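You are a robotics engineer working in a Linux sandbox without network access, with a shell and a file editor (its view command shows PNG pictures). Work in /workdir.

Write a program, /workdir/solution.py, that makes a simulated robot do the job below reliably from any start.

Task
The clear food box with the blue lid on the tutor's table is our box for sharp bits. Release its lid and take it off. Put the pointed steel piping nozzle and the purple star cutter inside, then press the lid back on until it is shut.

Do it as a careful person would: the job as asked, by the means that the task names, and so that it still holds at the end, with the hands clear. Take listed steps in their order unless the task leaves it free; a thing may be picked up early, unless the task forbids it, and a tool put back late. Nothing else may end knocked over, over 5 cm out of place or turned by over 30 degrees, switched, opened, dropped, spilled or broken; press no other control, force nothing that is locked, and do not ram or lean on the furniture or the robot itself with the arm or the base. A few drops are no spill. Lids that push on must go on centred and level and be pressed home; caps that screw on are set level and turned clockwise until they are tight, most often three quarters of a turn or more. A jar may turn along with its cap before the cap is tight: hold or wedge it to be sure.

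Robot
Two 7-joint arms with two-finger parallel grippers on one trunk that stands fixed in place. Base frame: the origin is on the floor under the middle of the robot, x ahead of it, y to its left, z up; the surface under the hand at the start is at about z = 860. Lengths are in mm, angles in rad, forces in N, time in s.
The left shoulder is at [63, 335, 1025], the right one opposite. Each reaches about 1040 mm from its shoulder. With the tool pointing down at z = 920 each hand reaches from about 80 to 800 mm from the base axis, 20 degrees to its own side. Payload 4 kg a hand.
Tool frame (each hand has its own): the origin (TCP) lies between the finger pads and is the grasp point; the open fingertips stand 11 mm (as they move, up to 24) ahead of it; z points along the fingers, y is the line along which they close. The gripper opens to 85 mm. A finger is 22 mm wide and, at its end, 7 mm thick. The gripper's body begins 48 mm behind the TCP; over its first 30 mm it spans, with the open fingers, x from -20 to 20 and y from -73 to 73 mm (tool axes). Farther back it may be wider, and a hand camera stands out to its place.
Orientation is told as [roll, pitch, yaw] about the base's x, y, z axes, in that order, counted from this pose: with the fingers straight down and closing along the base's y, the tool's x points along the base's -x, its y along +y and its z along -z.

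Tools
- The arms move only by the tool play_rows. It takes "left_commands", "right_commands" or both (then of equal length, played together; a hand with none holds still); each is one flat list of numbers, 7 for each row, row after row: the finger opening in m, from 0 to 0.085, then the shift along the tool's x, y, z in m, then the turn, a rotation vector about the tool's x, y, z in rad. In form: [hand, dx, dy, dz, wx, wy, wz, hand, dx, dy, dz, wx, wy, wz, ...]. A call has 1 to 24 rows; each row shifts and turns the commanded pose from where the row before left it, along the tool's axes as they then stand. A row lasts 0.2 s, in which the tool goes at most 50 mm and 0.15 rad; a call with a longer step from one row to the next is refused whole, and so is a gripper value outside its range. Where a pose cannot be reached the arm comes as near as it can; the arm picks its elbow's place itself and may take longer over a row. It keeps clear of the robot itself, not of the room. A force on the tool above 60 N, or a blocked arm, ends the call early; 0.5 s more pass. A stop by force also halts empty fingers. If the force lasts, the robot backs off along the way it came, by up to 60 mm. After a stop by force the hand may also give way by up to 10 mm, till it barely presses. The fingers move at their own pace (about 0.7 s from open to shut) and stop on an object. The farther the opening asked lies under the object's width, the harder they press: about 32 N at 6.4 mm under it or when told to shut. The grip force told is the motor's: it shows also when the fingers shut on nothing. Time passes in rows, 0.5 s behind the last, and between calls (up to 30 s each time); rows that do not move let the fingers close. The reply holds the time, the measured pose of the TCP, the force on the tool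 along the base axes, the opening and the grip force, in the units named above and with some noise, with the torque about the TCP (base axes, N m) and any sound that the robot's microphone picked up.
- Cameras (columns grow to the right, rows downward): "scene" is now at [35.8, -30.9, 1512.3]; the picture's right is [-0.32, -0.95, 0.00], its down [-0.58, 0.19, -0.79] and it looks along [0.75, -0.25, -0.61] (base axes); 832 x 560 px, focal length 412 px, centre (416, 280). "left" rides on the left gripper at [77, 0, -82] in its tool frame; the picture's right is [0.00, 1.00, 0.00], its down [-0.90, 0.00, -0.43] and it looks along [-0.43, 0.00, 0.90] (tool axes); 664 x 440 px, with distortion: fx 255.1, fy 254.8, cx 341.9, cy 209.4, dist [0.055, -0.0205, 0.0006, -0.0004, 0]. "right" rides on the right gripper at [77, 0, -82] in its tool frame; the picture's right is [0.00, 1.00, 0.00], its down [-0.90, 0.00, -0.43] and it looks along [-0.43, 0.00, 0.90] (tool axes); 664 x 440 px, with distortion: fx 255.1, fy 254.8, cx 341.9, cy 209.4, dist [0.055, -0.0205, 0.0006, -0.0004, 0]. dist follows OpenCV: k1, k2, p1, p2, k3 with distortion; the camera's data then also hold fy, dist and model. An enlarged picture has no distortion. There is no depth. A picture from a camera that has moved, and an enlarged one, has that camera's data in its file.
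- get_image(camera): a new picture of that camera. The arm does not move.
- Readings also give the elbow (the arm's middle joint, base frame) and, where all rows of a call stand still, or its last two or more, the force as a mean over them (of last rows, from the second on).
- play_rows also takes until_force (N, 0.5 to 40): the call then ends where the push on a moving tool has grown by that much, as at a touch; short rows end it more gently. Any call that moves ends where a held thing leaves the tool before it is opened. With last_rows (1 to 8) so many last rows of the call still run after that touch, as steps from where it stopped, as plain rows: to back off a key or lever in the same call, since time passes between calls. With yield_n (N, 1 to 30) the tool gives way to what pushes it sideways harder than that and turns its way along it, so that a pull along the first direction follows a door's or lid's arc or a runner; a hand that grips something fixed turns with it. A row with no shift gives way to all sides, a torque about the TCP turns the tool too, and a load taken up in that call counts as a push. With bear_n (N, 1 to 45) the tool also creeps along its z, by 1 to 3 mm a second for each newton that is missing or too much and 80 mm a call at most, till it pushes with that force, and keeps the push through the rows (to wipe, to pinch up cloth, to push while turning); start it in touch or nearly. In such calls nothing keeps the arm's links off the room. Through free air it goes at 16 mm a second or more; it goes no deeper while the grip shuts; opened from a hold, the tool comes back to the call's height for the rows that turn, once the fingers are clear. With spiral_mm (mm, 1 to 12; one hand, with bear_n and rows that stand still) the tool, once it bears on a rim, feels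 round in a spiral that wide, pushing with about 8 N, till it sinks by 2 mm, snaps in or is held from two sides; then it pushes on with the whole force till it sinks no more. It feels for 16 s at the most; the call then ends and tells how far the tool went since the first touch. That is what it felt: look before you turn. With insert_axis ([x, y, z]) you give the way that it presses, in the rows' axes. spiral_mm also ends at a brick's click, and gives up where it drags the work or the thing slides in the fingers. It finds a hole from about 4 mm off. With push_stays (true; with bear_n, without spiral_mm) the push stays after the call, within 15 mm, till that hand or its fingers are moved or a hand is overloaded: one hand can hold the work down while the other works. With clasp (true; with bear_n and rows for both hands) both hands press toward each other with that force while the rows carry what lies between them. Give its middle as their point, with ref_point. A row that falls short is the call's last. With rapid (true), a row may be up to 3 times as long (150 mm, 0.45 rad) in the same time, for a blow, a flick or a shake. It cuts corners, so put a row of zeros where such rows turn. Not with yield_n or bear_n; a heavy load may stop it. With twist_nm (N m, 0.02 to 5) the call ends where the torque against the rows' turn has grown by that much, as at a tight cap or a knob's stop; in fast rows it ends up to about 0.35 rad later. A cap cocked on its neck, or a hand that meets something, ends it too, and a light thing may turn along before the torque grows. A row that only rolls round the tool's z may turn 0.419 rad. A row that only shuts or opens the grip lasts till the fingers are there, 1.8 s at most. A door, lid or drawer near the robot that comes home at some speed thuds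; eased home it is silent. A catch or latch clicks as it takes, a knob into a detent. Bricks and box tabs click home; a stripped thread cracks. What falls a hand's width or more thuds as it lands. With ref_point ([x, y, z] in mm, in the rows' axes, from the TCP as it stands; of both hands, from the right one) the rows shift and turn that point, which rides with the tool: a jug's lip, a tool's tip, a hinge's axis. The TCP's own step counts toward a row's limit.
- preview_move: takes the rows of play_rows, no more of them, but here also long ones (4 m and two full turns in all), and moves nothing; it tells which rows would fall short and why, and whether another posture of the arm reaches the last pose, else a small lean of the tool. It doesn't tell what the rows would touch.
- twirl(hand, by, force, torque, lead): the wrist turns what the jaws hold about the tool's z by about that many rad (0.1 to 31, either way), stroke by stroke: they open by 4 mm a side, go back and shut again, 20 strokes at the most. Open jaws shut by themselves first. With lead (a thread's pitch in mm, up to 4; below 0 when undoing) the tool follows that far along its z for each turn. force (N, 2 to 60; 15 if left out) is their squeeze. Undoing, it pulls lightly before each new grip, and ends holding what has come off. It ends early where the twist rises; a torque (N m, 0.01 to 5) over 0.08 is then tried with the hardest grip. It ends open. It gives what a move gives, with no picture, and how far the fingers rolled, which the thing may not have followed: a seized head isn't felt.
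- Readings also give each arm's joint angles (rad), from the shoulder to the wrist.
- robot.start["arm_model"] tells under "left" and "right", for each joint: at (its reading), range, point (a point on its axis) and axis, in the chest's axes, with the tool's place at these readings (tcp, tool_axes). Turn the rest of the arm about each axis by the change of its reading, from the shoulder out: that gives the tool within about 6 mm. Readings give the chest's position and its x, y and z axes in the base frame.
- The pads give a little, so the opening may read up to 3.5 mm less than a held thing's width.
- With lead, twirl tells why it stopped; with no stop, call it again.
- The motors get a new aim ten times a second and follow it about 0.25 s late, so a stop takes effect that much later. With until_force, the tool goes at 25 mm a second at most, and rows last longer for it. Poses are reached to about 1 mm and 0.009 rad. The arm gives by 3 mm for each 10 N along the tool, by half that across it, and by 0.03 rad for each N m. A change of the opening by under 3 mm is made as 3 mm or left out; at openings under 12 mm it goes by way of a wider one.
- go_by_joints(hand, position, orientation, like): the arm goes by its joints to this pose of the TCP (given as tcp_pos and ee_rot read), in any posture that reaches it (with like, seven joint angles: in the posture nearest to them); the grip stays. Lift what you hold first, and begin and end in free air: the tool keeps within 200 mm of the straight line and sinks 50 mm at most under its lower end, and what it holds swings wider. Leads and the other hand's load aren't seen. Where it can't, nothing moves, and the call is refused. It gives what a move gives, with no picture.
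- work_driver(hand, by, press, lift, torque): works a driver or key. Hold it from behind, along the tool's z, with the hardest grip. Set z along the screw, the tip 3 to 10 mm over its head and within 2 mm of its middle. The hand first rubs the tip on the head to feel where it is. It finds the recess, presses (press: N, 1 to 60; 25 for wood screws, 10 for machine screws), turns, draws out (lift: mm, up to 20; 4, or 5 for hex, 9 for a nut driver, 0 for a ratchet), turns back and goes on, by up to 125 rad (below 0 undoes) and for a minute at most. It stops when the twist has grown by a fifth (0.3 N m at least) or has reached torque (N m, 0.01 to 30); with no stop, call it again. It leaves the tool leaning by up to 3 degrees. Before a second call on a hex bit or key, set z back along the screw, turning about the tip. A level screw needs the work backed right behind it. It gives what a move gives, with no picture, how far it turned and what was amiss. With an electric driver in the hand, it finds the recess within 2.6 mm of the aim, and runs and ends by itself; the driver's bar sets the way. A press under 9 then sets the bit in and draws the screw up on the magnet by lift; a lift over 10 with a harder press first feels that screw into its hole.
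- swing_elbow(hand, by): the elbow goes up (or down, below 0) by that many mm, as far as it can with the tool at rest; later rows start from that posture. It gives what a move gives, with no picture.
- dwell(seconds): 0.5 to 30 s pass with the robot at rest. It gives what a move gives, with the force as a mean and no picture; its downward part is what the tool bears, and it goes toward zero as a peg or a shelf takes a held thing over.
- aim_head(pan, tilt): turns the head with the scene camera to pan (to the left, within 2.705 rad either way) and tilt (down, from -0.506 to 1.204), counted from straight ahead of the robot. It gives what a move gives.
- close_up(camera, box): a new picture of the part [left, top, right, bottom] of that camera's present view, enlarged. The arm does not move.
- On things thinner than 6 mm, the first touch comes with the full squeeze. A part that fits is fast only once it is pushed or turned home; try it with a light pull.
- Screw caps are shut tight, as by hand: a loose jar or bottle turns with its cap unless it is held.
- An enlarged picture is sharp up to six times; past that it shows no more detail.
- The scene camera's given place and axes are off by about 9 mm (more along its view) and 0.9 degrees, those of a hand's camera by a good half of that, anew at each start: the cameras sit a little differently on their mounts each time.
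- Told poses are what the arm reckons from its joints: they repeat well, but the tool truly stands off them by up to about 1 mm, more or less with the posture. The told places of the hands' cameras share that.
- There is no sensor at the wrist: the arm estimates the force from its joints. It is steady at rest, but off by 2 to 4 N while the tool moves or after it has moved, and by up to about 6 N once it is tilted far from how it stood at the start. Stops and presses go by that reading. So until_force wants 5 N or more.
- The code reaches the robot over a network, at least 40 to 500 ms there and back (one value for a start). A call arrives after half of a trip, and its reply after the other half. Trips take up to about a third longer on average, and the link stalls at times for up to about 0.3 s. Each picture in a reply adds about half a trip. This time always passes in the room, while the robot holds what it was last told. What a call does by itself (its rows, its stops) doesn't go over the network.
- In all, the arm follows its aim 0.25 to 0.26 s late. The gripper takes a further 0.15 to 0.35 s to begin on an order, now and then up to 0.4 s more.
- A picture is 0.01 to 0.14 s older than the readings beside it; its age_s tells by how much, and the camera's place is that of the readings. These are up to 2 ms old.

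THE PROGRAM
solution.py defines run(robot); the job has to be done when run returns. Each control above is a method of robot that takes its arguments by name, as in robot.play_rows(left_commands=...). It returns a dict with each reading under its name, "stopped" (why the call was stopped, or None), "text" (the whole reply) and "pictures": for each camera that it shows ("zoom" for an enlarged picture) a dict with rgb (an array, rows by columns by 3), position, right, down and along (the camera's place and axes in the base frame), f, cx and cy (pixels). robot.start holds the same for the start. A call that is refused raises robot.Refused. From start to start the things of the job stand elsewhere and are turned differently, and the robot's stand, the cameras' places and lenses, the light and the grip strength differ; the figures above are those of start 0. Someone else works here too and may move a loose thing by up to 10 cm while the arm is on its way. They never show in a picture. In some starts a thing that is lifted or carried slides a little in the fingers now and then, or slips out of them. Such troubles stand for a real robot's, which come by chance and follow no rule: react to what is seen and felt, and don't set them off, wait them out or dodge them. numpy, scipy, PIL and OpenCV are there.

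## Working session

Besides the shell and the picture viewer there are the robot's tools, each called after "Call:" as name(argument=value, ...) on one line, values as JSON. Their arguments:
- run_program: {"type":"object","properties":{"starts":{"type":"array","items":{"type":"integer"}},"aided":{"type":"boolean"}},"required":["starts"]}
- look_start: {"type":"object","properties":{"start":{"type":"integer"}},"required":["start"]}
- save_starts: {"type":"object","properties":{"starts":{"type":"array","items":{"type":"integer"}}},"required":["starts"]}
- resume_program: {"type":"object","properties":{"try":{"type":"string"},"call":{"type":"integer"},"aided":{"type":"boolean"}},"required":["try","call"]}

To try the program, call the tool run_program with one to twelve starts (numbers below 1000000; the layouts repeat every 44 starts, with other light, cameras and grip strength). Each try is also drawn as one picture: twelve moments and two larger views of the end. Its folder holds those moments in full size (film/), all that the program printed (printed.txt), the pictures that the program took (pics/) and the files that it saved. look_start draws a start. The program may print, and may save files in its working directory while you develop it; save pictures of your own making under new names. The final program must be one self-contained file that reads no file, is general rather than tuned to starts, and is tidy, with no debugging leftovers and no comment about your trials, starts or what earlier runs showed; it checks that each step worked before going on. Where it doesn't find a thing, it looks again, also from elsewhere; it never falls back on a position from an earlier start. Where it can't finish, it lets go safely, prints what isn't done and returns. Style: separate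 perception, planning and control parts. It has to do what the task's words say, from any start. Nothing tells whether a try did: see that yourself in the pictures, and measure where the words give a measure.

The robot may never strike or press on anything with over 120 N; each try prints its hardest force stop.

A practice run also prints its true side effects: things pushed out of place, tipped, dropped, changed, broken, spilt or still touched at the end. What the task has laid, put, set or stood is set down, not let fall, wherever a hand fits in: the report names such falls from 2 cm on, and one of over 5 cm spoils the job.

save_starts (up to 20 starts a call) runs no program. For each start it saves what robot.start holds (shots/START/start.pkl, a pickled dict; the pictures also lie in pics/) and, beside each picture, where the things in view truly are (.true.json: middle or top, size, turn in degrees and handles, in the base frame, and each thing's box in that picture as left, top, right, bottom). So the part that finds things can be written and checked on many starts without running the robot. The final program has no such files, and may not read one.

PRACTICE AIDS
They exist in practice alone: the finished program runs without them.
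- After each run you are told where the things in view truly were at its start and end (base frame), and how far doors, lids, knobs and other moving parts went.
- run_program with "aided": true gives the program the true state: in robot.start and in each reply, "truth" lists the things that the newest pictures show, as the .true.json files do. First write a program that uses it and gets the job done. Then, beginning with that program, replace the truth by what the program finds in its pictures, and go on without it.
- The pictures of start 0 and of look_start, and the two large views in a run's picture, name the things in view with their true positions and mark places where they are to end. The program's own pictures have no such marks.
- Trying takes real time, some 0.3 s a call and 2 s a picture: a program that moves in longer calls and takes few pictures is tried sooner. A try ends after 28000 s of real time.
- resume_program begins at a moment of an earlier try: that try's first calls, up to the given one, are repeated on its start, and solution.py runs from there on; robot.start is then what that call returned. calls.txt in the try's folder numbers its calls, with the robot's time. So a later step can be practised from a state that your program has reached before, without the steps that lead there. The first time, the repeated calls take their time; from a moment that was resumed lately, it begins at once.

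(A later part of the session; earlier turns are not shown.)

```bash
cd /workdir; cat src/d_control.py; cat src/a_geometry.py
```

```text
# =====================================================================================
# Control
# =====================================================================================

BRISK, STEADY, SLOW, CREEPING = 30.0, 15.0, 5.0, 1.5  # mm in a row
ROWS_IN_A_CALL = 24


def steps_between(start, goal, pace):
    distance, angle = apart(start, goal)
    count = int(max(distance / pace, angle / min(0.12, pace / 100))) + 1
    poses = stations(start[None], goal[None], count)[0]
    return [step_of(inverse(here) @ there) for here, there in zip(poses, poses[1:])]


class Body:
    """Moves the robot, and keeps its latest readings and what it has heard."""

    def __init__(self, robot):
        self.robot, self.readings = robot, dict(robot.start)
        self.openings = dict.fromkeys(HANDS, WIDE_OPEN)
        self.sounds = []

    def call(self, control, **arguments):
        try:
            reply = getattr(self.robot, control)(**arguments)
        except self.robot.Refused as refusal:
            raise Trouble(f'{control} was refused ({refusal})') from refusal
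        self.readings.update(reply)
        self.sounds += re.findall(r'heard: (\w+)', reply['text'])
        return reply

    def tool(self, hand):
        axes = Rotation.from_euler('xyz', self.readings[hand + '_ee_rot']).as_matrix() @ FINGERS_DOWN
        return pose(self.readings[hand + '_tcp_pos'], axes)

    def posture(self, hand):
        return np.array(self.readings[hand + '_joint angles'], float)

    def gap(self, hand):
        return self.readings[hand + '_finger_gap']

    def holds(self, hand):
        return self.openings[hand] == 0 and self.gap(hand) > 1

    def play(self, hand, steps, **options):
        """Play steps of the tool. Returns why they were stopped, if they were."""
        for first in range(0, len(steps), ROWS_IN_A_CALL):
            rows = [[self.openings[hand] / 1000, *(step[:3] / 1000), *step[3:]]
                    for step in steps[first:first + ROWS_IN_A_CALL]]
            reply = self.call('play_rows', **{hand + '_commands': np.ravel(rows).tolist()}, **options)
            if reply['stopped'] and 'left the tool' in reply['stopped']:
                self.openings[hand] = max(self.gap(hand), 15)
                raise Trouble(f'the {hand} hand lost what it held')
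            if reply['stopped']:
                return reply['stopped']
        return None

    def move(self, hand, goal, pace=BRISK, exactly=False):
        """Go straight to a pose through free air."""
        for again in (False, True):
            stopped = self.play(hand, steps_between(self.tool(hand), goal, pace))
            if stopped:
                raise Trouble(f'the {hand} hand was stopped ({stopped})')
            distance, angle = apart(self.tool(hand), goal)
            if distance < 10 and angle < 0.06 and (again or not exactly):
                return
        raise Trouble(f'the {hand} hand fell short of its pose')

    def trace(self, hand, poses, paces):
        """Go on from the pose last aimed at through further ones; a touch on the way shifts none of them."""
        stretches = map(steps_between, poses, poses[1:], paces)
        stopped = self.play(hand, list(itertools.chain(*stretches)))
        if stopped:
            raise Trouble(f'the {hand} hand was stopped ({stopped})')

    def feel(self, hand, goal, pace=CREEPING, force=5.0):
        """Go straight to a pose until something is touched. Returns whether something was.

        The force is only an estimate, so a touch counts once a second push gets no farther.
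        """
        last = None
        while stopped := self.play(hand, steps_between(self.tool(hand), goal, pace), until_force=force):
            if 'blocked' in stopped or last is not None and apart(last, self.tool(hand))[0] < 2:
                return True
            last = self.tool(hand)
        return False

    def jaws(self, hand, opening, step=np.zeros(6)):
        """Set the fingers' opening, and meanwhile make one small step."""
        if opening != self.openings[hand] or step.any():
            self.openings[hand] = opening
            self.play(hand, [step, np.zeros(6)] if step.any() else [step])

    def grip(self, hand, width, leeway):
        """Shut the fingers on something of a known width."""
        self.jaws(hand, 0)
        if abs(self.gap(hand) - width) > leeway:
            raise Trouble(f'the {hand} fingers shut to {self.gap(hand):.0f} mm instead of {width:.0f}')

    def swing(self, hand, tool, posture):
        """Go by the joints to a pose, in a given posture."""
        angles = Rotation.from_matrix(tool[:3, :3] @ FINGERS_DOWN).as_euler('xyz')
        reply = self.call('go_by_joints', hand=hand, position=tool[:3, 3].tolist(),
                          orientation=angles.tolist(), like=posture.tolist())
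        if reply['stopped']:
            raise Trouble(f'the {hand} arm was stopped ({reply["stopped"]})')

    def press(self, hand, force):
        """Push straight down until the push has grown to a force."""
        tool = self.tool(hand)
        self.play(hand, steps_between(tool, raised(tool, -47), 2.0), until_force=force)

    def drag(self, hand, way):
        """Go a level way while bearing down on what the fingertips touch."""
        tool = self.tool(hand)
        self.play(hand, [np.zeros(6)] * 3 + steps_between(tool, shift(*way) @ tool, 6.0), bear_n=10.0)
"""Open the clear food box, put the piping nozzle and the star cutter in, and shut it again.

Lengths are in mm, angles in rad, and poses are 4 x 4 matrices in the base frame. The parts are:
geometry, perception, planning, control, and the job that ties them together.
"""
import itertools
import re
from dataclasses import dataclass, replace
from functools import partial

import cv2
import numpy as np
from scipy.optimize import least_squares
from scipy.spatial.transform import Rotation

# =====================================================================================
# Geometry
# =====================================================================================

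HANDS = ('left', 'right')
SHARP_BITS = ('nozzle', 'star')
TABLE_Z = 860.0
UP = np.array([0.0, 0.0, 1.0])
FINGERS_DOWN = np.diag([-1.0, 1.0, -1.0])


class Trouble(Exception):
    """A step could not be done."""


def pose(position=(0, 0, 0), axes=None):
    T = np.eye(4)
    T[:3, 3] = position
    if axes is not None:
        T[:3, :3] = axes
    return T


def turn(x=0.0, y=0.0, z=0.0):
    """The pose that only turns, by this rotation vector."""
    return pose(axes=Rotation.from_rotvec([x, y, z]).as_matrix())


def shift(x=0.0, y=0.0, z=0.0):
    return pose((x, y, z))


def nudge(step):
    """The pose of a shift and a rotation vector, given as six numbers."""
    return shift(*step[:3]) @ turn(*step[3:])


def step_of(T):
    return np.r_[T[:3, 3], Rotation.from_matrix(T[:3, :3]).as_rotvec()]


def inverse(T):
    return pose(-T[:3, :3].T @ T[:3, 3], T[:3, :3].T)


def apply(T, points):
    return points @ T[:3, :3].T + T[:3, 3]


def upright(x, y, z, yaw=0.0):
    return shift(x, y, z) @ turn(z=yaw)


def yaw_of(T):
    return np.arctan2(T[1, 0], T[0, 0])


def tilt_of(T):
    return np.arccos(np.clip(T[2, 2], -1, 1))


def apart(A, B):
    """Distance and angle between two poses."""
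    step = step_of(inverse(A) @ B)
    return np.linalg.norm(step[:3]), np.linalg.norm(step[3:])


def levelled(T, z):
    """The level pose at the same place, z over the table."""
    return upright(*T[:2, 3], TABLE_Z + z, yaw_of(T))


def turned_like(T, other, symmetry):
    """Of the poses in which a symmetric thing looks the same, the one nearest to another pose."""
    pitch = 2 * np.pi / symmetry
    return T @ turn(z=np.round(yaw_of(inverse(T) @ other) / pitch) * pitch)


def aim(heading, dip, roll=0.0):
    """Tool axes with the fingers pointing along a heading, dip under the horizontal.

    At roll 0 the fingers close horizontally and the camera rides on top.
    """
    along = np.array([np.cos(heading) * np.cos(dip), np.sin(heading) * np.cos(dip), -np.sin(dip)])
    closing = np.array([np.sin(heading), -np.cos(heading), 0.0])
    return pose(axes=np.column_stack([np.cross(closing, along), closing, along])) @ turn(z=roll)


def rounded_outline(half_length, half_width, radius, z, segments=6):
    """The corners of a rounded rectangle whose length lies along x."""
    points = []
    for quarter, (sx, sy) in enumerate([(1, 1), (-1, 1), (-1, -1), (1, -1)]):
        for angle in (quarter + np.linspace(0, 1, segments + 1)) * np.pi / 2:
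            points.append([sx * (half_length - radius) + radius * np.cos(angle),
                           sy * (half_width - radius) + radius * np.sin(angle), z])
    return np.array(points)


def cuboid(xs, ys, zs):
    return np.array(list(itertools.product(xs, ys, zs)), float)


def filled(xs, ys, zs, spacing):
    return cuboid(*(np.linspace(low, high, int(np.ceil((high - low) / spacing)) + 1)
                    for low, high in (xs, ys, zs)))


def stations(starts, ends, count):
    """Evenly spread poses from each start to each end, both included."""
    share = np.linspace(0, 1, count + 1)[:, None]
    turns = Rotation.from_matrix(starts[:, :3, :3].swapaxes(1, 2) @ ends[:, :3, :3]).as_rotvec()
    turned = Rotation.from_rotvec((turns[:, None] * share).reshape(-1, 3)).as_matrix()
    poses = np.repeat(starts[:, None], count + 1, 1)
    poses[..., :3, :3] = poses[..., :3, :3] @ turned.reshape(len(starts), -1, 3, 3)
    poses[..., :3, 3] += (ends - starts)[:, None, :3, 3] * share
    return poses


def raised(poses, by):
    poses = np.array(poses)
    poses[..., 2, 3] += by
    return poses


def star_petals():
    spokes = np.arange(-3, 4)
    radius = (STAR_RADIUS - 0.9) * (1 - np.abs(spokes) / 6)
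    angle = spokes * np.pi / 15
    flat = np.vstack([[0, 0], np.column_stack([radius * np.cos(angle), radius * np.sin(angle)])])
    petal = np.array([[x, y, z] for x, y in flat for z in (0, STAR_HEIGHT)])
    return [apply(turn(z=k * STAR_PITCH), petal) for k in range(5)]


# The things. Each has its origin under its middle; the lid's lies at its skirt's lower edge.
# A shape is a list of convex parts, each given by its corners.
TABLE_HALF = np.array([300.0, 500.0])
RIM_Z, BOX_FLOOR_Z = 61.0, 4.0
LID_SHUT_Z, LID_RESTING_Z, LID_PARKED_Z = 51.0, 53.0, 10.0
LID_HALF_WIDTH, LID_DISH_Z = 49.0, 13.0
STAR_RADIUS, STAR_HEIGHT, STAR_PITCH = 27.2, 20.0, 2 * np.pi / 5
ICING_Z, LYING_ICING_X, LYING_ICING_Z = 24.5, 15.0, 9.0
FLANGE, FLANGE_WIDTH, FLANGE_Z = (81.0, 45.0, 25.6), 6.5, 59.5

LID_SHAPE = [np.vstack([rounded_outline(84.8, 48.75, 29.4, z) for z in (0, 15.4)])]
LID_FLAPS = [cuboid([side * 83.3, side * 86.3], [-25, 25], [-LID_PARKED_Z, 10]) for side in (1, -1)]
STAR_SHAPE = star_petals()
ON_TWO_TIPS = pose((0, -STAR_HEIGHT / 2, 22), [[0, 1, 0], [0, 0, 1], [1, 0, 0]])
TIPPED_STAR_SHAPE = [apply(ON_TWO_TIPS, petal) for petal in STAR_SHAPE]
CAKE_SHAPE = [np.vstack([rounded_outline(r, r, r, z) for z in (0, top)])
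              for r, top in [(122, 12), (100, 185), (68, 262)]]


@dataclass
class Scene:
    """What is known of the table: the poses of the things, None while one is not found.

    tipped names the nozzle if it lies on its side, and the star if it stands on two of its tips.
    """
    table: np.ndarray = None
    box: np.ndarray = None
    lid: np.ndarray = None
    nozzle: np.ndarray = None
    star: np.ndarray = None
    cookie: np.ndarray = None
    cake: np.ndarray = None
    tipped: frozenset = frozenset()
```

```bash
cd /workdir; cat src/c_planning.py
```

```text
# =====================================================================================
# Planning
# =====================================================================================

WIDE_OPEN = 85.0
WRIST_BEHIND_TCP = 309.5
STOWED = np.array([-0.7, 0.1, 0.0, 1.2, 0.0, 1.7, 0.0])
CARRY_Z = 84.0
PINCH_DIP = 0.6
LID_JAWS = 29.0
OUTLOOKS = [(0.0, 1.15), (0.0, 0.6), (1.1, 0.8), (-1.1, 0.8)]  # heading and dip; glare differs between them


class Arm:
    """The kinematics of one arm, for many postures at a time."""

    def __init__(self, start, hand):
        model = start['arm_model'][hand]
        chest = pose(start['chest position'], np.array(start['chest axes']).T)
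        self.at, self.range = np.array(model['at']), np.array(model['range'])
        self.points = apply(chest, np.array(model['point']))
        axes = np.array(model['axis']) @ chest[:3, :3].T
        self.axes = axes / np.linalg.norm(axes, axis=1, keepdims=True)
        self.cross = np.cross(np.eye(3), self.axes[:, None])
        self.tool = chest @ pose(model['tcp'], np.array(model['tool_axes']).T)
        self.shoulder = np.r_[self.points[0, :2], self.points[1, 2]]

    def forward(self, postures):
        """The tool's poses, and a point on each joint's axis with that axis."""
        T = np.tile(np.eye(4), (len(postures), 1, 1))
        joint = T.copy()
        points, axes = [], []
        for point, axis, cross, angle in zip(self.points, self.axes, self.cross, (postures - self.at).T):
            points.append(T[:, :3, :3] @ point + T[:, :3, 3])
            axes.append(T[:, :3, :3] @ axis)
            angle = angle[:, None, None]
            joint[:, :3, :3] = np.eye(3) + np.sin(angle) * cross + (1 - np.cos(angle)) * (cross @ cross)
            joint[:, :3, 3] = point - joint[:, :3, :3] @ point
            T = T @ joint
        return T @ self.tool, np.stack(points, 1), np.stack(axes, 1)

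    def track(self, postures, goals, rounds, free=np.ones(7)):
        """Least joint motion towards the goals. Returns the postures and which ones got there."""
        for _ in range(rounds):
            tools, points, axes = self.forward(postures)
            turns = Rotation.from_matrix(goals[:, :3, :3] @ tools[:, :3, :3].swapaxes(1, 2)).as_rotvec()
            errors = np.hstack([(goals - tools)[:, :3, 3] / 300, turns])
            slopes = np.concatenate([np.cross(axes, tools[:, None, :3, 3] - points) / 300, axes], 2)
            slopes *= free[:, None]
            damped = slopes.swapaxes(1, 2) @ slopes + 1e-3 * np.eye(6)
            steps = (slopes @ np.linalg.solve(damped, errors[..., None]))[..., 0]
            postures = postures + steps / np.maximum(1, np.abs(steps).max(1, keepdims=True) / 0.5)
        return postures, np.linalg.norm(errors, axis=1) < 0.01

    def postures_for(self, goals):
        """Six postures for each goal: three places of the elbow, the wrist either way round."""
        toward = wrist_of(goals) - self.shoulder
        seeds = np.tile([0, 0.5, 0, 1.3, 0, 1.1, 0], (len(goals), 3, 1))
        seeds[..., 0] = np.arctan2(toward[:, 1], toward[:, 0])[:, None] * self.axes[0, 2]
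        seeds[..., 2] = [-0.5, 0, 0.5]
        seeds, goals = seeds.reshape(-1, 7), np.repeat(goals, 3, 0)
        roll = self.forward(seeds)[0][:, :3, :3].swapaxes(1, 2) @ goals[:, :3, :3]
        seeds[:, 6] = np.arctan2(roll[:, 1, 0] - roll[:, 0, 1], roll[:, 0, 0] + roll[:, 1, 1])
        seeds[:, 6] *= np.sign(self.axes[6] @ self.tool[:3, 2])
        postures = self.track(seeds, goals, 18, free=np.array([1, 1, 0, 1, 1, 1, 1]))[0]
        flipped = postures * [1, 1, 1, 1, 1, -1, 1] + [0, 0, 0, 0, np.pi, 0, np.pi]
        return (np.stack([postures, flipped], 1).reshape(-1, 6, 7) + np.pi) % (2 * np.pi) - np.pi

    def links(self, postures):
        """Middles of balls that fill the upper arm and the forearm."""
        points = self.forward(postures.reshape(-1, 7))[1]
        share = np.linspace(0, 1, 6)[:, None]
        balls = [points[:, None, a] * (1 - share) + points[:, None, b] * share for a, b in [(2, 3), (3, 5)]]
        return np.concatenate(balls, 1).reshape(*postures.shape[:-1], -1, 3)

    def strain(self, paths):
        """How awkward each path of postures is; endless where it comes to a joint's stop."""
        slack = np.minimum(paths - self.range[:, 0], self.range[:, 1] - paths).min((1, 2))
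        wrist_bend = np.abs(paths[..., 5]).min(1)
        travel = np.abs(np.diff(paths, axis=1)).sum((1, 2))
        cost = (2 * np.exp(-slack / 0.15) + 1.5 * np.exp(-wrist_bend / 0.15) + 0.04 * travel
                + 0.2 * np.abs(paths[..., 2]).max(1))
        return np.where(slack > 0.07, cost, np.inf)


def wrist_of(tools):
    return tools[..., :3, 3] - WRIST_BEHIND_TCP * tools[..., :3, 2]


def fingertip_ahead(opening):
    return np.sqrt(57 ** 2 - (opening / 2 - 6) ** 2) - 32.7


def hand_balls(opening):
    """The gripper, its camera and the wrist, as rows of x, y, z and radius in the tool's frame."""
    half, tip = opening / 2, fingertip_ahead(opening)
    rungs = [(11, half, half + 7, tip), (11, half, half + 7, tip - 7)]
    rungs += [(11 + 3 * (back > 30), half, half + 13.5, tip - back) for back in (12, 19, 26, 33, 40)]
    rungs += [(14, half + 4, half + 23, tip - 45), (19, half + 6, half + 32.5, tip - 50),
              (19, 30, half / 2 + 50, tip / 2 - 60), (19, 30, max(66, half + 28), -70), (19, 30, 58, -92)]
    finger = np.vstack([cuboid([-x, 0, x], [inner, outer], [z]) for x, inner, outer, z in rungs])
    points = np.vstack([finger, finger * [1, -1, 1],
                        filled((-20, 20), (-30, 30), (-92, -48), 22),
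                        filled((64, 97), (-14, 14), (-119, -80), 20),
                        filled((-55, -30), (-20, 20), (-126, -87), 25),
                        filled((40, 78), (-46, 46), (-173, -139), 35)])
    wrist = [[0, 0, -z, 42 + 6 * (z > 180)] for z in (125, 160, 200, 240, 280, 310)]
    return np.vstack([np.pad(points, ((0, 0), (0, 1))), wrist])


def body_balls(name, scene):
    """A carried thing, in its own frame."""
    if name == 'lid':
        points = np.vstack([filled((-70, 70), (-49, 49), (0, 17), 18),
                            filled((-86, 86), (-25, 25), (-10, 10), 22)])
    elif name == 'star':
        points = np.vstack(TIPPED_STAR_SHAPE if name in scene.tipped else STAR_SHAPE)
    elif name in scene.tipped:
        points = np.vstack([cuboid([-14, 8], [-11, 11], [0, 22]), cuboid([30], [-5, 5], [0, 12])])
    else:
        points = np.vstack([rounded_outline(12, 12, 12, z, 2) for z in (0, 25)] + [[0, 0, 46]])
    return np.pad(points, ((0, 0), (0, 1)))


def slab(half_length, half_width, radius, low, high, x=0.0):
    def distance(points):
        side = rounded_distance(points - np.float32([x, 0, 0]), half_length, half_width, radius)
        cap = np.maximum(points[..., 2] - high, low - points[..., 2])
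        return np.hypot(np.maximum(side, 0), np.maximum(cap, 0)) + np.minimum(np.maximum(side, cap), 0)
    return distance


def drum(radius, high):
    return slab(radius, radius, radius, -50, high)


def box_walls(points):
    """Distance to everything under the rim that is not the inside of the open box."""
    flare = 6 * np.clip(points[..., 2] / RIM_Z, 0, 1)
    side, cap = flare - rounded_distance(points, 69, 32.5, 17), points[..., 2] - RIM_Z
    return np.hypot(np.maximum(side, 0), np.maximum(cap, 0)) + np.minimum(np.maximum(side, cap), 0)


def obstacles(scene, other_arm=None):
    """For each thing: its pose, the distance functions of its parts, and the berth it is given."""
    standing = [drum(12, 6), drum(10.5, 18), drum(8.5, 44)]
    nozzle = [slab(23, 12, 8, -50, 24, x=8)] if 'nozzle' in scene.tipped else standing
    star = slab(STAR_RADIUS, 10, 1, -50, 50) if 'star' in scene.tipped else drum(STAR_RADIUS, STAR_HEIGHT)
    things = {
        'table': (scene.table, [lambda points: points[..., 2]], 0),
        'rail': (scene.table, [slab(24, 510, 0, -50, 88, x=-290), slab(50, 135, 0, -50, 34, x=-240),
                               slab(34, 135, 0, -50, 80, x=-256)], 2),
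        'trunk': (shift(x=-40), [slab(140, 130, 60, 0, 1700)], 0),
        'cake': (scene.cake, [drum(132, 13), drum(112, 195), drum(80, 270)], 4),
        'cookie': (scene.cookie, [drum(36, 9)], 4),
        'box': (scene.box, [slab(74, 38, 20, -50, 28), slab(81, 45, 25, 28, RIM_Z)], 2),
        'walls': (scene.box, [box_walls], 0),
        'lid': (scene.lid, [slab(86, 49, 27, -10, 17)], 2),
        'star': (scene.star, [star], 2),
        'nozzle': (scene.nozzle, nozzle, 2),
    }
    if other_arm is not None:
        balls = [lambda points, ball=ball: np.linalg.norm(points - ball[:3], axis=-1) - ball[3]
                 for ball in other_arm]
        things['arm'] = (pose(), balls, 10)
    return {name: entry for name, entry in things.items() if entry[0] is not None}


def clearances(things, middles, radii):
    """For each thing, the room left between it and each set of balls. middles: sets x balls x 3."""
    rooms = []
    for T, parts, berth in things:
        local = apply(inverse(T).astype(np.float32), middles.astype(np.float32).reshape(-1, 3))
        distance = np.min([part(local) for part in parts], 0).reshape(middles.shape[:2])
        rooms.append((distance - radii).min(1) - berth)
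    return np.array(rooms)


def swept(tools, balls):
    """The balls of a body at each of its poses. tools: sets x poses x 4 x 4."""
    middles = balls[:, :3] @ tools[..., :3, :3].swapaxes(-1, -2) + tools[..., None, :3, 3]
    return middles.reshape(len(tools), -1, 3), np.tile(balls[:, 3], tools.shape[1])


@dataclass
class Leg:
    """One straight stretch of a route."""
    opening: float
    near: tuple = ()
    steps: int = 2
    loaded: bool = False
    in_box: bool = False


@dataclass
class Plan:
    hand: str
    poses: np.ndarray
    postures: np.ndarray
    cost: float
    choice: int
    opening: float
    grip: np.ndarray = None
    spot: np.ndarray = None
    slide: np.ndarray = (0.0, 0.0, 0.0)


@dataclass
class Grips:
    """The ways to take a thing, in its own frame.

    Each way has four tool poses: to look from, close by, gripping, and drawn back after letting
    go. turns are the turns that leave the thing looking the same.
    """
    ways: np.ndarray
    costs: np.ndarray
    turns: np.ndarray
    opening: float
    width: float
    release: float


def top_grips(contact, overlap, headings, symmetry, opening, width, tilts, look_rolls=(0.0,)):
    """Grips from above, leaning about the line along which the fingers close."""
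    ways, costs = [], []
    for heading, tilt, roll in itertools.product(headings, tilts, look_rolls):
        tool = shift(*contact) @ aim(heading, np.pi / 2 - tilt) @ shift(z=overlap - fingertip_ahead(width))
        fingertip_edge = contact[2] - overlap * np.cos(tilt) - 11 * abs(np.sin(tilt))
        tool = raised(tool, max(0, 1.5 - fingertip_edge))
        ways.append([tool @ shift(z=-100) @ turn(z=roll), tool @ shift(z=-50), tool, raised(tool, CARRY_Z)])
        costs.append(5 * tilt ** 2 - 0.4 * tilt + 3 * abs(np.sin(heading)))
    turns = np.array([turn(z=k * 2 * np.pi / symmetry) for k in range(symmetry)])
    return Grips(np.array(ways), np.array(costs), turns, opening, width, width + 6)


def pinch_pose(roll):
    """The tool across the lid's long edge: one finger under the skirt, one on the rim."""
    tool = shift(y=-LID_HALF_WIDTH) @ aim(np.pi / 2, PINCH_DIP) @ shift(x=10.3, z=-18.3)
    return tool @ turn(z=roll)


def grips_for(name, scene):
    tilts = np.array([-0.45, -0.3, -0.15, 0, 0.15, 0.25, 0.35, 0.45, 0.55])
    both_ways, stereo = (0, np.pi), (-0.9, 0.9)
    if name == 'star' and name in scene.tipped:
        return top_grips((0, 0, 33), 9, both_ways, 2, 42, STAR_HEIGHT, tilts)
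    if name == 'star':
        between_two_tips = (STAR_RADIUS * np.cos(STAR_PITCH), 0, 14)
        return top_grips(between_two_tips, 4.5, both_ways, 5, 70, 52, tilts)
    if name == 'nozzle' and name in scene.tipped:
        headings = [way + askew for way in both_ways for askew in (-0.4, 0, 0.4)]
        return top_grips((0, 0, 10), 5.5, headings, 1, 40, 19, tilts, stereo)
    if name == 'nozzle':
        return top_grips((0, 0, 22), 0, (0,), 18, 38, 15, tilts, stereo)
    ways = []
    for roll in (-np.pi / 2, np.pi / 2):
        tool = pinch_pose(roll)
        beside = shift(y=-20, z=2) @ tool
        ways.append([beside @ shift(z=-75), beside, tool, beside])
    return Grips(np.array(ways), np.zeros(2), np.array([turn(), turn(z=np.pi)]), 22, 21, 22)


class Planner:
    """Chooses, for each step, a hand and a route that it can reach and that keeps clear."""

    def __init__(self, start, posture_of):
        self.arms = {hand: Arm(start, hand) for hand in HANDS}
        self.posture_of = posture_of
        self.shunned = []

    def aversion(self, tools):
        """A cost for starting from where a step has gone wrong before."""
        costs = np.zeros(len(tools))
        for shunned in self.shunned:
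            offsets = (tools - shunned)[:, :3] / [0.4, 0.4, 0.4, 40]
            costs += 2 * np.exp(-(offsets ** 2).sum((1, 2)))
        return costs

    def crowding(self, hand, routes, legs, things, load=None):
        """How tight each route is for the hand and its load; endless if it collides or is too far."""
        stretch = np.linalg.norm(wrist_of(routes) - self.arms[hand].shoulder, axis=-1)
        costs = np.exp((np.minimum(stretch.max(1), 730) - 722) / 14) + self.aversion(routes[:, 0])
        costs[(stretch.max(1) > 727) | (stretch.min(1) < 275)] = np.inf
        for k, leg in enumerate(legs):
            open_ = np.flatnonzero(np.isfinite(costs))
            if not len(open_):
                break
            tools = stations(routes[open_, k], routes[open_, k + 1], leg.steps)
            skipped = (*leg.near, 'box' if leg.in_box else 'walls')
            around = [entry for name, entry in things.items() if name not in skipped]
            room = clearances(around, *swept(tools, hand_balls(leg.opening)))
            if leg.loaded:
                balls, in_tool = load
                beside = [entry for name, entry in things.items() if name not in (*skipped, 'table')]
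                room = np.vstack([room, clearances(beside, *swept(tools @ in_tool[open_, None], balls))])
            costs[open_] += np.where(room.min(0) < 0, np.inf, np.exp(-np.abs(room) / 5).sum(0))
        return costs

    def choose(self, hand, routes, costs, legs, things, load=None, from_here=False):
        """The best route that the arm can follow, or None. The cheap ones are tried first."""
        arm, now = self.arms[hand], self.posture_of(hand)
        order = np.argsort(costs)[:min(np.isfinite(costs).sum(), 600)]
        around = [things[name] for name in ('table', 'rail', 'trunk', 'cake', 'arm') if name in things]
        for batch in np.split(order, range(60, len(order), 60)):
            batch_load = load and (load[0], load[1][batch])
            totals = costs[batch] + self.crowding(hand, routes[batch], legs, things, batch_load)
< truncated lines 309-395 >
...     for tool, seat, grip in zip(tools, raised(seats, 2), grips)])
        legs = [Leg(60), Leg(40, ('box', 'lid'), 3)] + [Leg(21, ('box', 'lid'), 1)] * 3
        plan = self.choose(hand, routes, np.zeros(len(grips)), legs, obstacles(scene, other_arm))
        return plan and replace(plan, opening=40, grip=grips[plan.choice])

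    def arm_balls(self, hand, posture):
        """A coarse body of one arm, for the other one to keep clear of."""
        arm = self.arms[hand]
        tool = arm.forward(posture[None])[0][0]
        body = np.array([[0, y, z, 22] for y in (-52, 52) for z in (-5, -35, -65)]
                        + [[0, 0, -80, 42], [80, 0, -100, 28], [50, -25, -156, 35], [50, 25, -156, 35]]
                        + [[0, 0, -z, 48] for z in (130, 190, 250)], float)
        body[:, :3] = apply(tool, body[:, :3])
        return np.vstack([body, np.pad(arm.links(posture), ((0, 0), (0, 1)), constant_values=55)])

    def opening(self, scene):
        """The plans of the hand that holds the box and of the one that lifts the lid, or None."""
        pairs = []
        for holder, lifter in (HANDS, HANDS[::-1]):
            hold = self.hold(scene, holder)
            if hold:
                held = replace(scene, box=hold.spot, lid=raised(hold.spot, LID_SHUT_Z))
                pinch = self.pinch(held, lifter, self.arm_balls(holder, hold.postures[2]))
                if pinch:
                    pairs.append((hold, pinch))
        return min(pairs, key=lambda pair: pair[0].cost + pair[1].cost, default=None)

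    def transfer(self, scene, name, spots, spot_costs, to_box=False, hands=HANDS, held=None, snug=False):
        """The route that takes a thing and sets it on one of the spots.

        Its poses: look, close by, grip, lifted, over the spot, set down, drawn back. With held (the
        tool's pose in the thing's frame) the hand has the thing already and starts where it is.
        With snug the fingers open only just wide enough.
        """
        grips, thing = grips_for(name, scene), getattr(scene, name)
        if snug:
            grips = replace(grips, opening=(grips.opening + grips.width) / 2)
        if held is not None:
            way = grips.ways[np.abs(grips.ways[:, 2, :3, :3] - held[:3, :3]).sum((1, 2)).argmin()]
            ways = np.array([[held, held, held, way[3] @ inverse(way[2]) @ held]])
            grips = replace(grips, ways=ways, costs=np.zeros(1), turns=np.eye(4)[None])
        things = obstacles(replace(scene, **{name: None}))
        if name == 'lid':
            things = {other: entry for other, entry in things.items()
                      if not (lid_covers(scene, other) or other in SHARP_BITS and over_box(scene, entry[0]))}
        from_box = ('box',) if name == 'lid' and not lid_is_parked(scene) and over_box(scene, thing, 60) else ()
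        ground = ('table', 'lid') if name != 'lid' and over_lid(scene, thing) else ('table', *from_box)
        onto_box = ('box',) if name == 'lid' and to_box else ()
        in_box = to_box and name != 'lid'
        pick_legs = [Leg(grips.opening, from_box, 2), Leg(grips.opening, ground, 3), Leg(grips.width, ground, 2)]
        if held is not None:
            pick_legs = [Leg(grips.width, tuple(set(things) - {'trunk'}), 1)] * 3
        place_legs = [Leg(grips.release, ('table', *onto_box), 3, True, in_box),
                      Leg(grips.release, ('table', *onto_box), 1, False, in_box)]
        legs = pick_legs + [Leg(grips.width, (), 8, True)] + place_legs

        body, in_tool = body_balls(name, scene), np.linalg.inv(grips.ways[:, 2])
        underside = apply(thing, body[:, :3])[:, 2].min() - body[:, 2].min()
        picks = (thing @ grips.turns)[:, None, None] @ grips.ways[:, :3]
        lifted = raised(picks[:, :, 2:], TABLE_Z + CARRY_Z - underside)
        picks = np.concatenate([picks, lifted], 2)
        places = spots[:, None, None] @ grips.ways[:, [2, 2, 3]]
        places[:, :, 0, 2, 3] += TABLE_Z + CARRY_Z - spots[:, None, 2, 3]
        if onto_box:
            places[:, :, :2] = hooking(spots)[:2].swapaxes(0, 1)[:, None] @ grips.ways[:, 2:3]
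        turning = np.arccos(np.clip((thing @ grips.turns)[:, :3, 0] @ spots[:, :3, 0].T, -1, 1))

        def part_costs(hand, parts, part_legs):
            load = body, np.tile(in_tool, (len(parts), 1, 1))
            flat = parts.reshape(-1, *parts.shape[2:])
            return self.crowding(hand, flat, part_legs, things, load).reshape(parts.shape[:2])

        plans = []
        for hand in hands:
            pick_costs = part_costs(hand, picks, pick_legs) + grips.costs
            if not np.isfinite(pick_costs).any():
                continue
            place_costs = part_costs(hand, places[:, :, 1:], [replace(place_legs[0], steps=1, loaded=not in_box)])
            costs = (pick_costs[:, None] + place_costs + spot_costs[:, None]
                     + np.where(turning < 2.8, 0.2 * turning, np.inf)[..., None])
            side, spot, way = np.unravel_index(np.argsort(costs, axis=None)[:600], costs.shape)
            routes = np.concatenate([picks[side, way], places[spot, way]], 1)
            plan = self.choose(hand, routes, costs[side, spot, way], legs, things,
                               (body, in_tool[way]), held is not None)
            if plan:
                plans.append(replace(plan, opening=LID_JAWS if name == 'lid' else grips.opening,
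                                     grip=grips.ways[way[plan.choice], 2], spot=spots[spot[plan.choice]]))
        return best_of(plans)

    def to_box(self, scene, name, hands=HANDS, held=None):
        """The route into or onto the box; where the hand does not fit down to the floor, as deep as it does."""
        spots, costs = spots_in_box(scene, name)
        ways = [(0, False)] if name == 'lid' else itertools.product((0, 7, 14, 21, 28), (False, True))
        return first_of(self.transfer(scene, name, raised(spots, short), costs, True, hands, held, snug)
                        for short, snug in ways)

    def aside(self, scene, name, hands=HANDS, held=None, **wishes):
        """The route that takes a thing to a free place on the table."""
        spots, costs = spots_on_table(scene, name, **wishes)
        return first_of(self.transfer(scene, name, spots, costs, False, hands, held, snug) for snug in (False, True))

    def halfway(self, scene, name):
        """The route to a place on the table from which a thing can be taken on to the box."""
        plan = self.aside(scene, name, near=scene.box)
        return plan and self.to_box(replace(scene, **{name: plan.spot}), name) and plan

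    def press(self, scene, way=np.zeros(3)):
        """The route on which shut fingers come down on the lid's middle and slide it a way."""
        routes, costs = [], []
        for heading, tilt in itertools.product(np.radians(range(-180, 180, 20)), np.arange(5) * 0.15):
            middle = shift(*apply(scene.lid, LID_DISH_Z * UP))
            tool = middle @ aim(heading, np.pi / 2 - tilt) @ shift(z=-fingertip_ahead(0))
            over = raised(tool @ shift(z=-40), 63)
            routes.append([over, raised(tool, 20), raised(tool, -3), shift(*way) @ tool, shift(*way) @ over])
            costs.append(4 * (tilt - 0.15) ** 2)
        legs = [Leg(0)] + [Leg(0, ('lid', 'box', 'table'), 3)] * 3
        plan = best_of(self.choose(hand, np.array(routes), np.array(costs), legs, obstacles(scene)) for hand in HANDS)
        return plan and replace(plan, opening=WIDE_OPEN)

    def slide(self, scene, name, route):
        """The route that slides the lid or the box to where a route that is wanted becomes possible."""
        for way in ways_to_slide(scene, name)[:20]:
            after = replace(scene, **{thing: shift(*way) @ getattr(scene, thing) for thing in moving_with(scene, name)})
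            if name == 'lid':
                after.lid = levelled(after.lid, LID_PARKED_Z)
            plan = self.press(scene, way) if name == 'lid' else best_of(self.hold(scene, hand, way) for hand in HANDS)
            if plan and route(after):
                return replace(plan, slide=way)
        return None


def best_of(plans):
    return min(filter(None, plans), key=lambda plan: plan.cost, default=None)


def first_of(plans):
    return next(filter(None, plans), None)


def over_box(scene, T, margin=0.0):
    """Whether a thing's origin lies within the box's opening, seen from above."""
    return rounded_distance(apply(inverse(scene.box), T[:3, 3]), 75, 39, 20) < margin


def other_hand(hand):
    return HANDS[1 - HANDS.index(hand)]


def lid_is_parked(scene):
    return scene.lid[2, 3] < TABLE_Z + LID_PARKED_Z + 20 and tilt_of(scene.lid) < 0.14


def lid_leans(scene):
    """Whether the lid stands on the table and leans against the box."""
    return tilt_of(scene.lid) > 0.14 and over_box(scene, scene.lid, 60) and not over_box(scene, scene.lid)


def over_lid(scene, T, margin=0.0):
    """Whether a thing's origin lies within the outline of the lid, which is off the box."""
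    outside = rounded_distance(apply(inverse(scene.lid), T[:3, 3]), 85, 49, 29)
    return outside < margin and not over_box(scene, scene.lid)


def lid_covers(scene, name):
    """Whether the lid has come to lie on the table where a sharp bit was last seen."""
    bit = getattr(scene, name) if name in SHARP_BITS else None
    return bit is not None and bit[2, 3] < TABLE_Z + LID_PARKED_Z and over_lid(scene, bit, 10)


def moving_with(scene, name):
    """The things that go along when the lid or the box slides over the table."""
    if name == 'lid':
        return ['lid']
    known = [thing for thing in ('box', 'lid', *SHARP_BITS) if getattr(scene, thing) is not None]
    return [thing for thing in known if over_box(scene, getattr(scene, thing))]


def lid_is_seated(lid, most_tilt=0.06):
    """Whether the lid's skirt is down over the rim all round."""
    return tilt_of(lid) < most_tilt and abs(lid[2, 3] - TABLE_Z - LID_SHUT_Z) < 7


def lid_jaws_shift(tool):
    """The shift that keeps the lower finger in its place when the jaws open from the lid's edge."""
    return shift(y=np.sign(tool[2, 1]) * (LID_JAWS - 21) / 2)


def hinged(seat, stages):
    """Poses of the lid near a seat. Each stage: its gripped edge's y and z from there, and its tilt."""
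    return np.array([seat @ shift(y=y - 46, z=z) @ turn(x=tilt) @ shift(y=46) for y, z, tilt in stages])


def unhooking(lid):
    """The lid's way off the box: far edge up, drawn back until the finger clears the rim, lifted."""
    seat = upright(*apply(lid, np.array([0, -46, 0])), yaw_of(lid)) @ shift(y=46)
    return hinged(seat, [(1.5, 3, 0.27), (-8, 3, 0.27), (-8, 31, 0.27)])


def hooking(seat):
    """The lid's way onto the box: over it, near edge down, pushed snug, half down, level, seated.

    The lid has next to no play. It keeps pushing the box a little, which centres the box under it.
    """
    return hinged(seat, [(-8, 31, 0.27), (-8, 1.5, 0.27), (2, 1.5, 0.27), (3, 2, 0.14), (8, 2.5, 0),
                         (8.5, 0, -0.02)])


def under_skirt(lid, tool):
    """The pose in which the open jaws' lower finger lies under the skirt, as low as a table lets it."""
    place = np.sign(apply(inverse(lid), tool[:3, 3])[1]) * (LID_HALF_WIDTH + 3.5)
    return pose(apply(lid, np.array([0, place, 20.5])), tool[:3, :3])


def spots_in_box(scene, name):
    """The nozzle goes to an end, which leaves the middle to the star and the wider grip on it."""
    if name == 'lid':
        rows = [(0, 0, LID_RESTING_Z, yaw, 0) for yaw in (0, np.pi)]
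    elif name == 'star':
        rows = [(x, y, BOX_FLOOR_Z, side * np.pi / 2 + askew, 0) for x in (-24, -16, -12, -7, 0, 7, 12, 16, 24)
                for y in (-5, 0, 5) for side in (-1, 1) for askew in (-0.12, 0, 0.12)]
    else:
        rows = [(end * x, y, BOX_FLOOR_Z, quarter * np.pi / 2 + askew, abs(50 - x) / 8) for end in (-1, 1)
                for x in (30, 36, 41, 46, 50) for y in (-14, 0, 14) for quarter in range(4)
                for askew in (-0.35, 0, 0.35)]
    return np.array([scene.box @ upright(*row[:4]) for row in rows]), np.array([row[4] for row in rows], float)


def spots_on_table(scene, name, near=None, keep_free=None):
    """Free places for a thing; the nearer, and the more room they leave around others, the better."""
    thing = getattr(scene, name)
    reach, z = (75, LID_PARKED_Z) if name == 'lid' else (28, 0.0)
    yaws = np.radians(range(-150, -29, 20) if name == 'lid' else range(0, 360, 45))
    places = apply(scene.table, plane_grid(TABLE_HALF - reach - 30, 35.0).reshape(-1, 3))
    others = obstacles(replace(scene, **{name: None}))
    rooms = {other: clearances([others[other]], places[:, None] + 10 * UP, reach)[0]
             for other in others if other not in ('table', 'walls')}
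    costs = np.linalg.norm(places - (thing if near is None else near)[:3, 3], axis=1) / 200
    for other, room in rooms.items():
        wanted = {'star': 70, 'nozzle': 70, 'box': 45 if name == 'lid' else 80, 'cake': 60}.get(other, 15)
        costs += np.where(room < 5, np.inf, 4 * np.maximum(1 - room / wanted, 0))
    if keep_free is not None:
        low = keep_free[keep_free[:, 2] < TABLE_Z + 70, :2]
        costs[np.linalg.norm(places[:, None, :2] - low, axis=-1).min(1) < reach + 25] = np.inf
    best = np.argsort(costs)[:min(np.isfinite(costs).sum(), 400 // len(yaws))]
    spots = [upright(*place[:2], TABLE_Z + z, yaw) for place in places[best] for yaw in yaws]
    return np.array(spots), np.repeat(costs[best], len(yaws))


def ways_to_slide(scene, name):
    """Short ways that the lid or the box can slide without meeting anything; the best ones first."""
    thing = getattr(scene, name)
    others = obstacles(replace(scene, **dict.fromkeys(moving_with(scene, name))))
    others = [entry for other, entry in others.items() if other not in ('table', 'walls')]
    ways = np.array([[length * np.cos(angle), length * np.sin(angle), 0]
                     for length in (45, 80, 120) for angle in np.radians(np.arange(0, 360, 22.5))])
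    outline = np.vstack([along_polygon(rounded_outline(86, 49, 27, z), 10)[0] for z in (5, 30)])
    paths = apply(levelled(thing, 0), outline) + ways[:, None, None] * np.linspace(0, 1, 9)[:, None, None]
    rooms = clearances(others, paths.reshape(-1, len(outline), 3), 0).reshape(len(others), len(ways), -1)
    free = (rooms > np.minimum(rooms[..., :1], 4) - 1).all((0, 2)) & (rooms[..., -1] > 5).all(0)
    free &= (rounded_distance(apply(inverse(scene.table), paths[:, -1]), *TABLE_HALF, 0) < -5).all(1)
    if name == 'lid' and lid_leans(scene):
        free &= np.abs(ways @ thing[:3, 2]) < 0.25 * np.sin(tilt_of(thing)) * np.linalg.norm(ways, axis=1)
    out_of_easy_reach = np.linalg.norm(thing[:2, 3] + ways[:, :2] - [660, 0], axis=1)
    costs = np.linalg.norm(ways, axis=1) / 100 + out_of_easy_reach / 100 + 3 * np.exp(-rooms[..., -1] / 30).sum(0)
    return ways[free][costs[free].argsort()]
```

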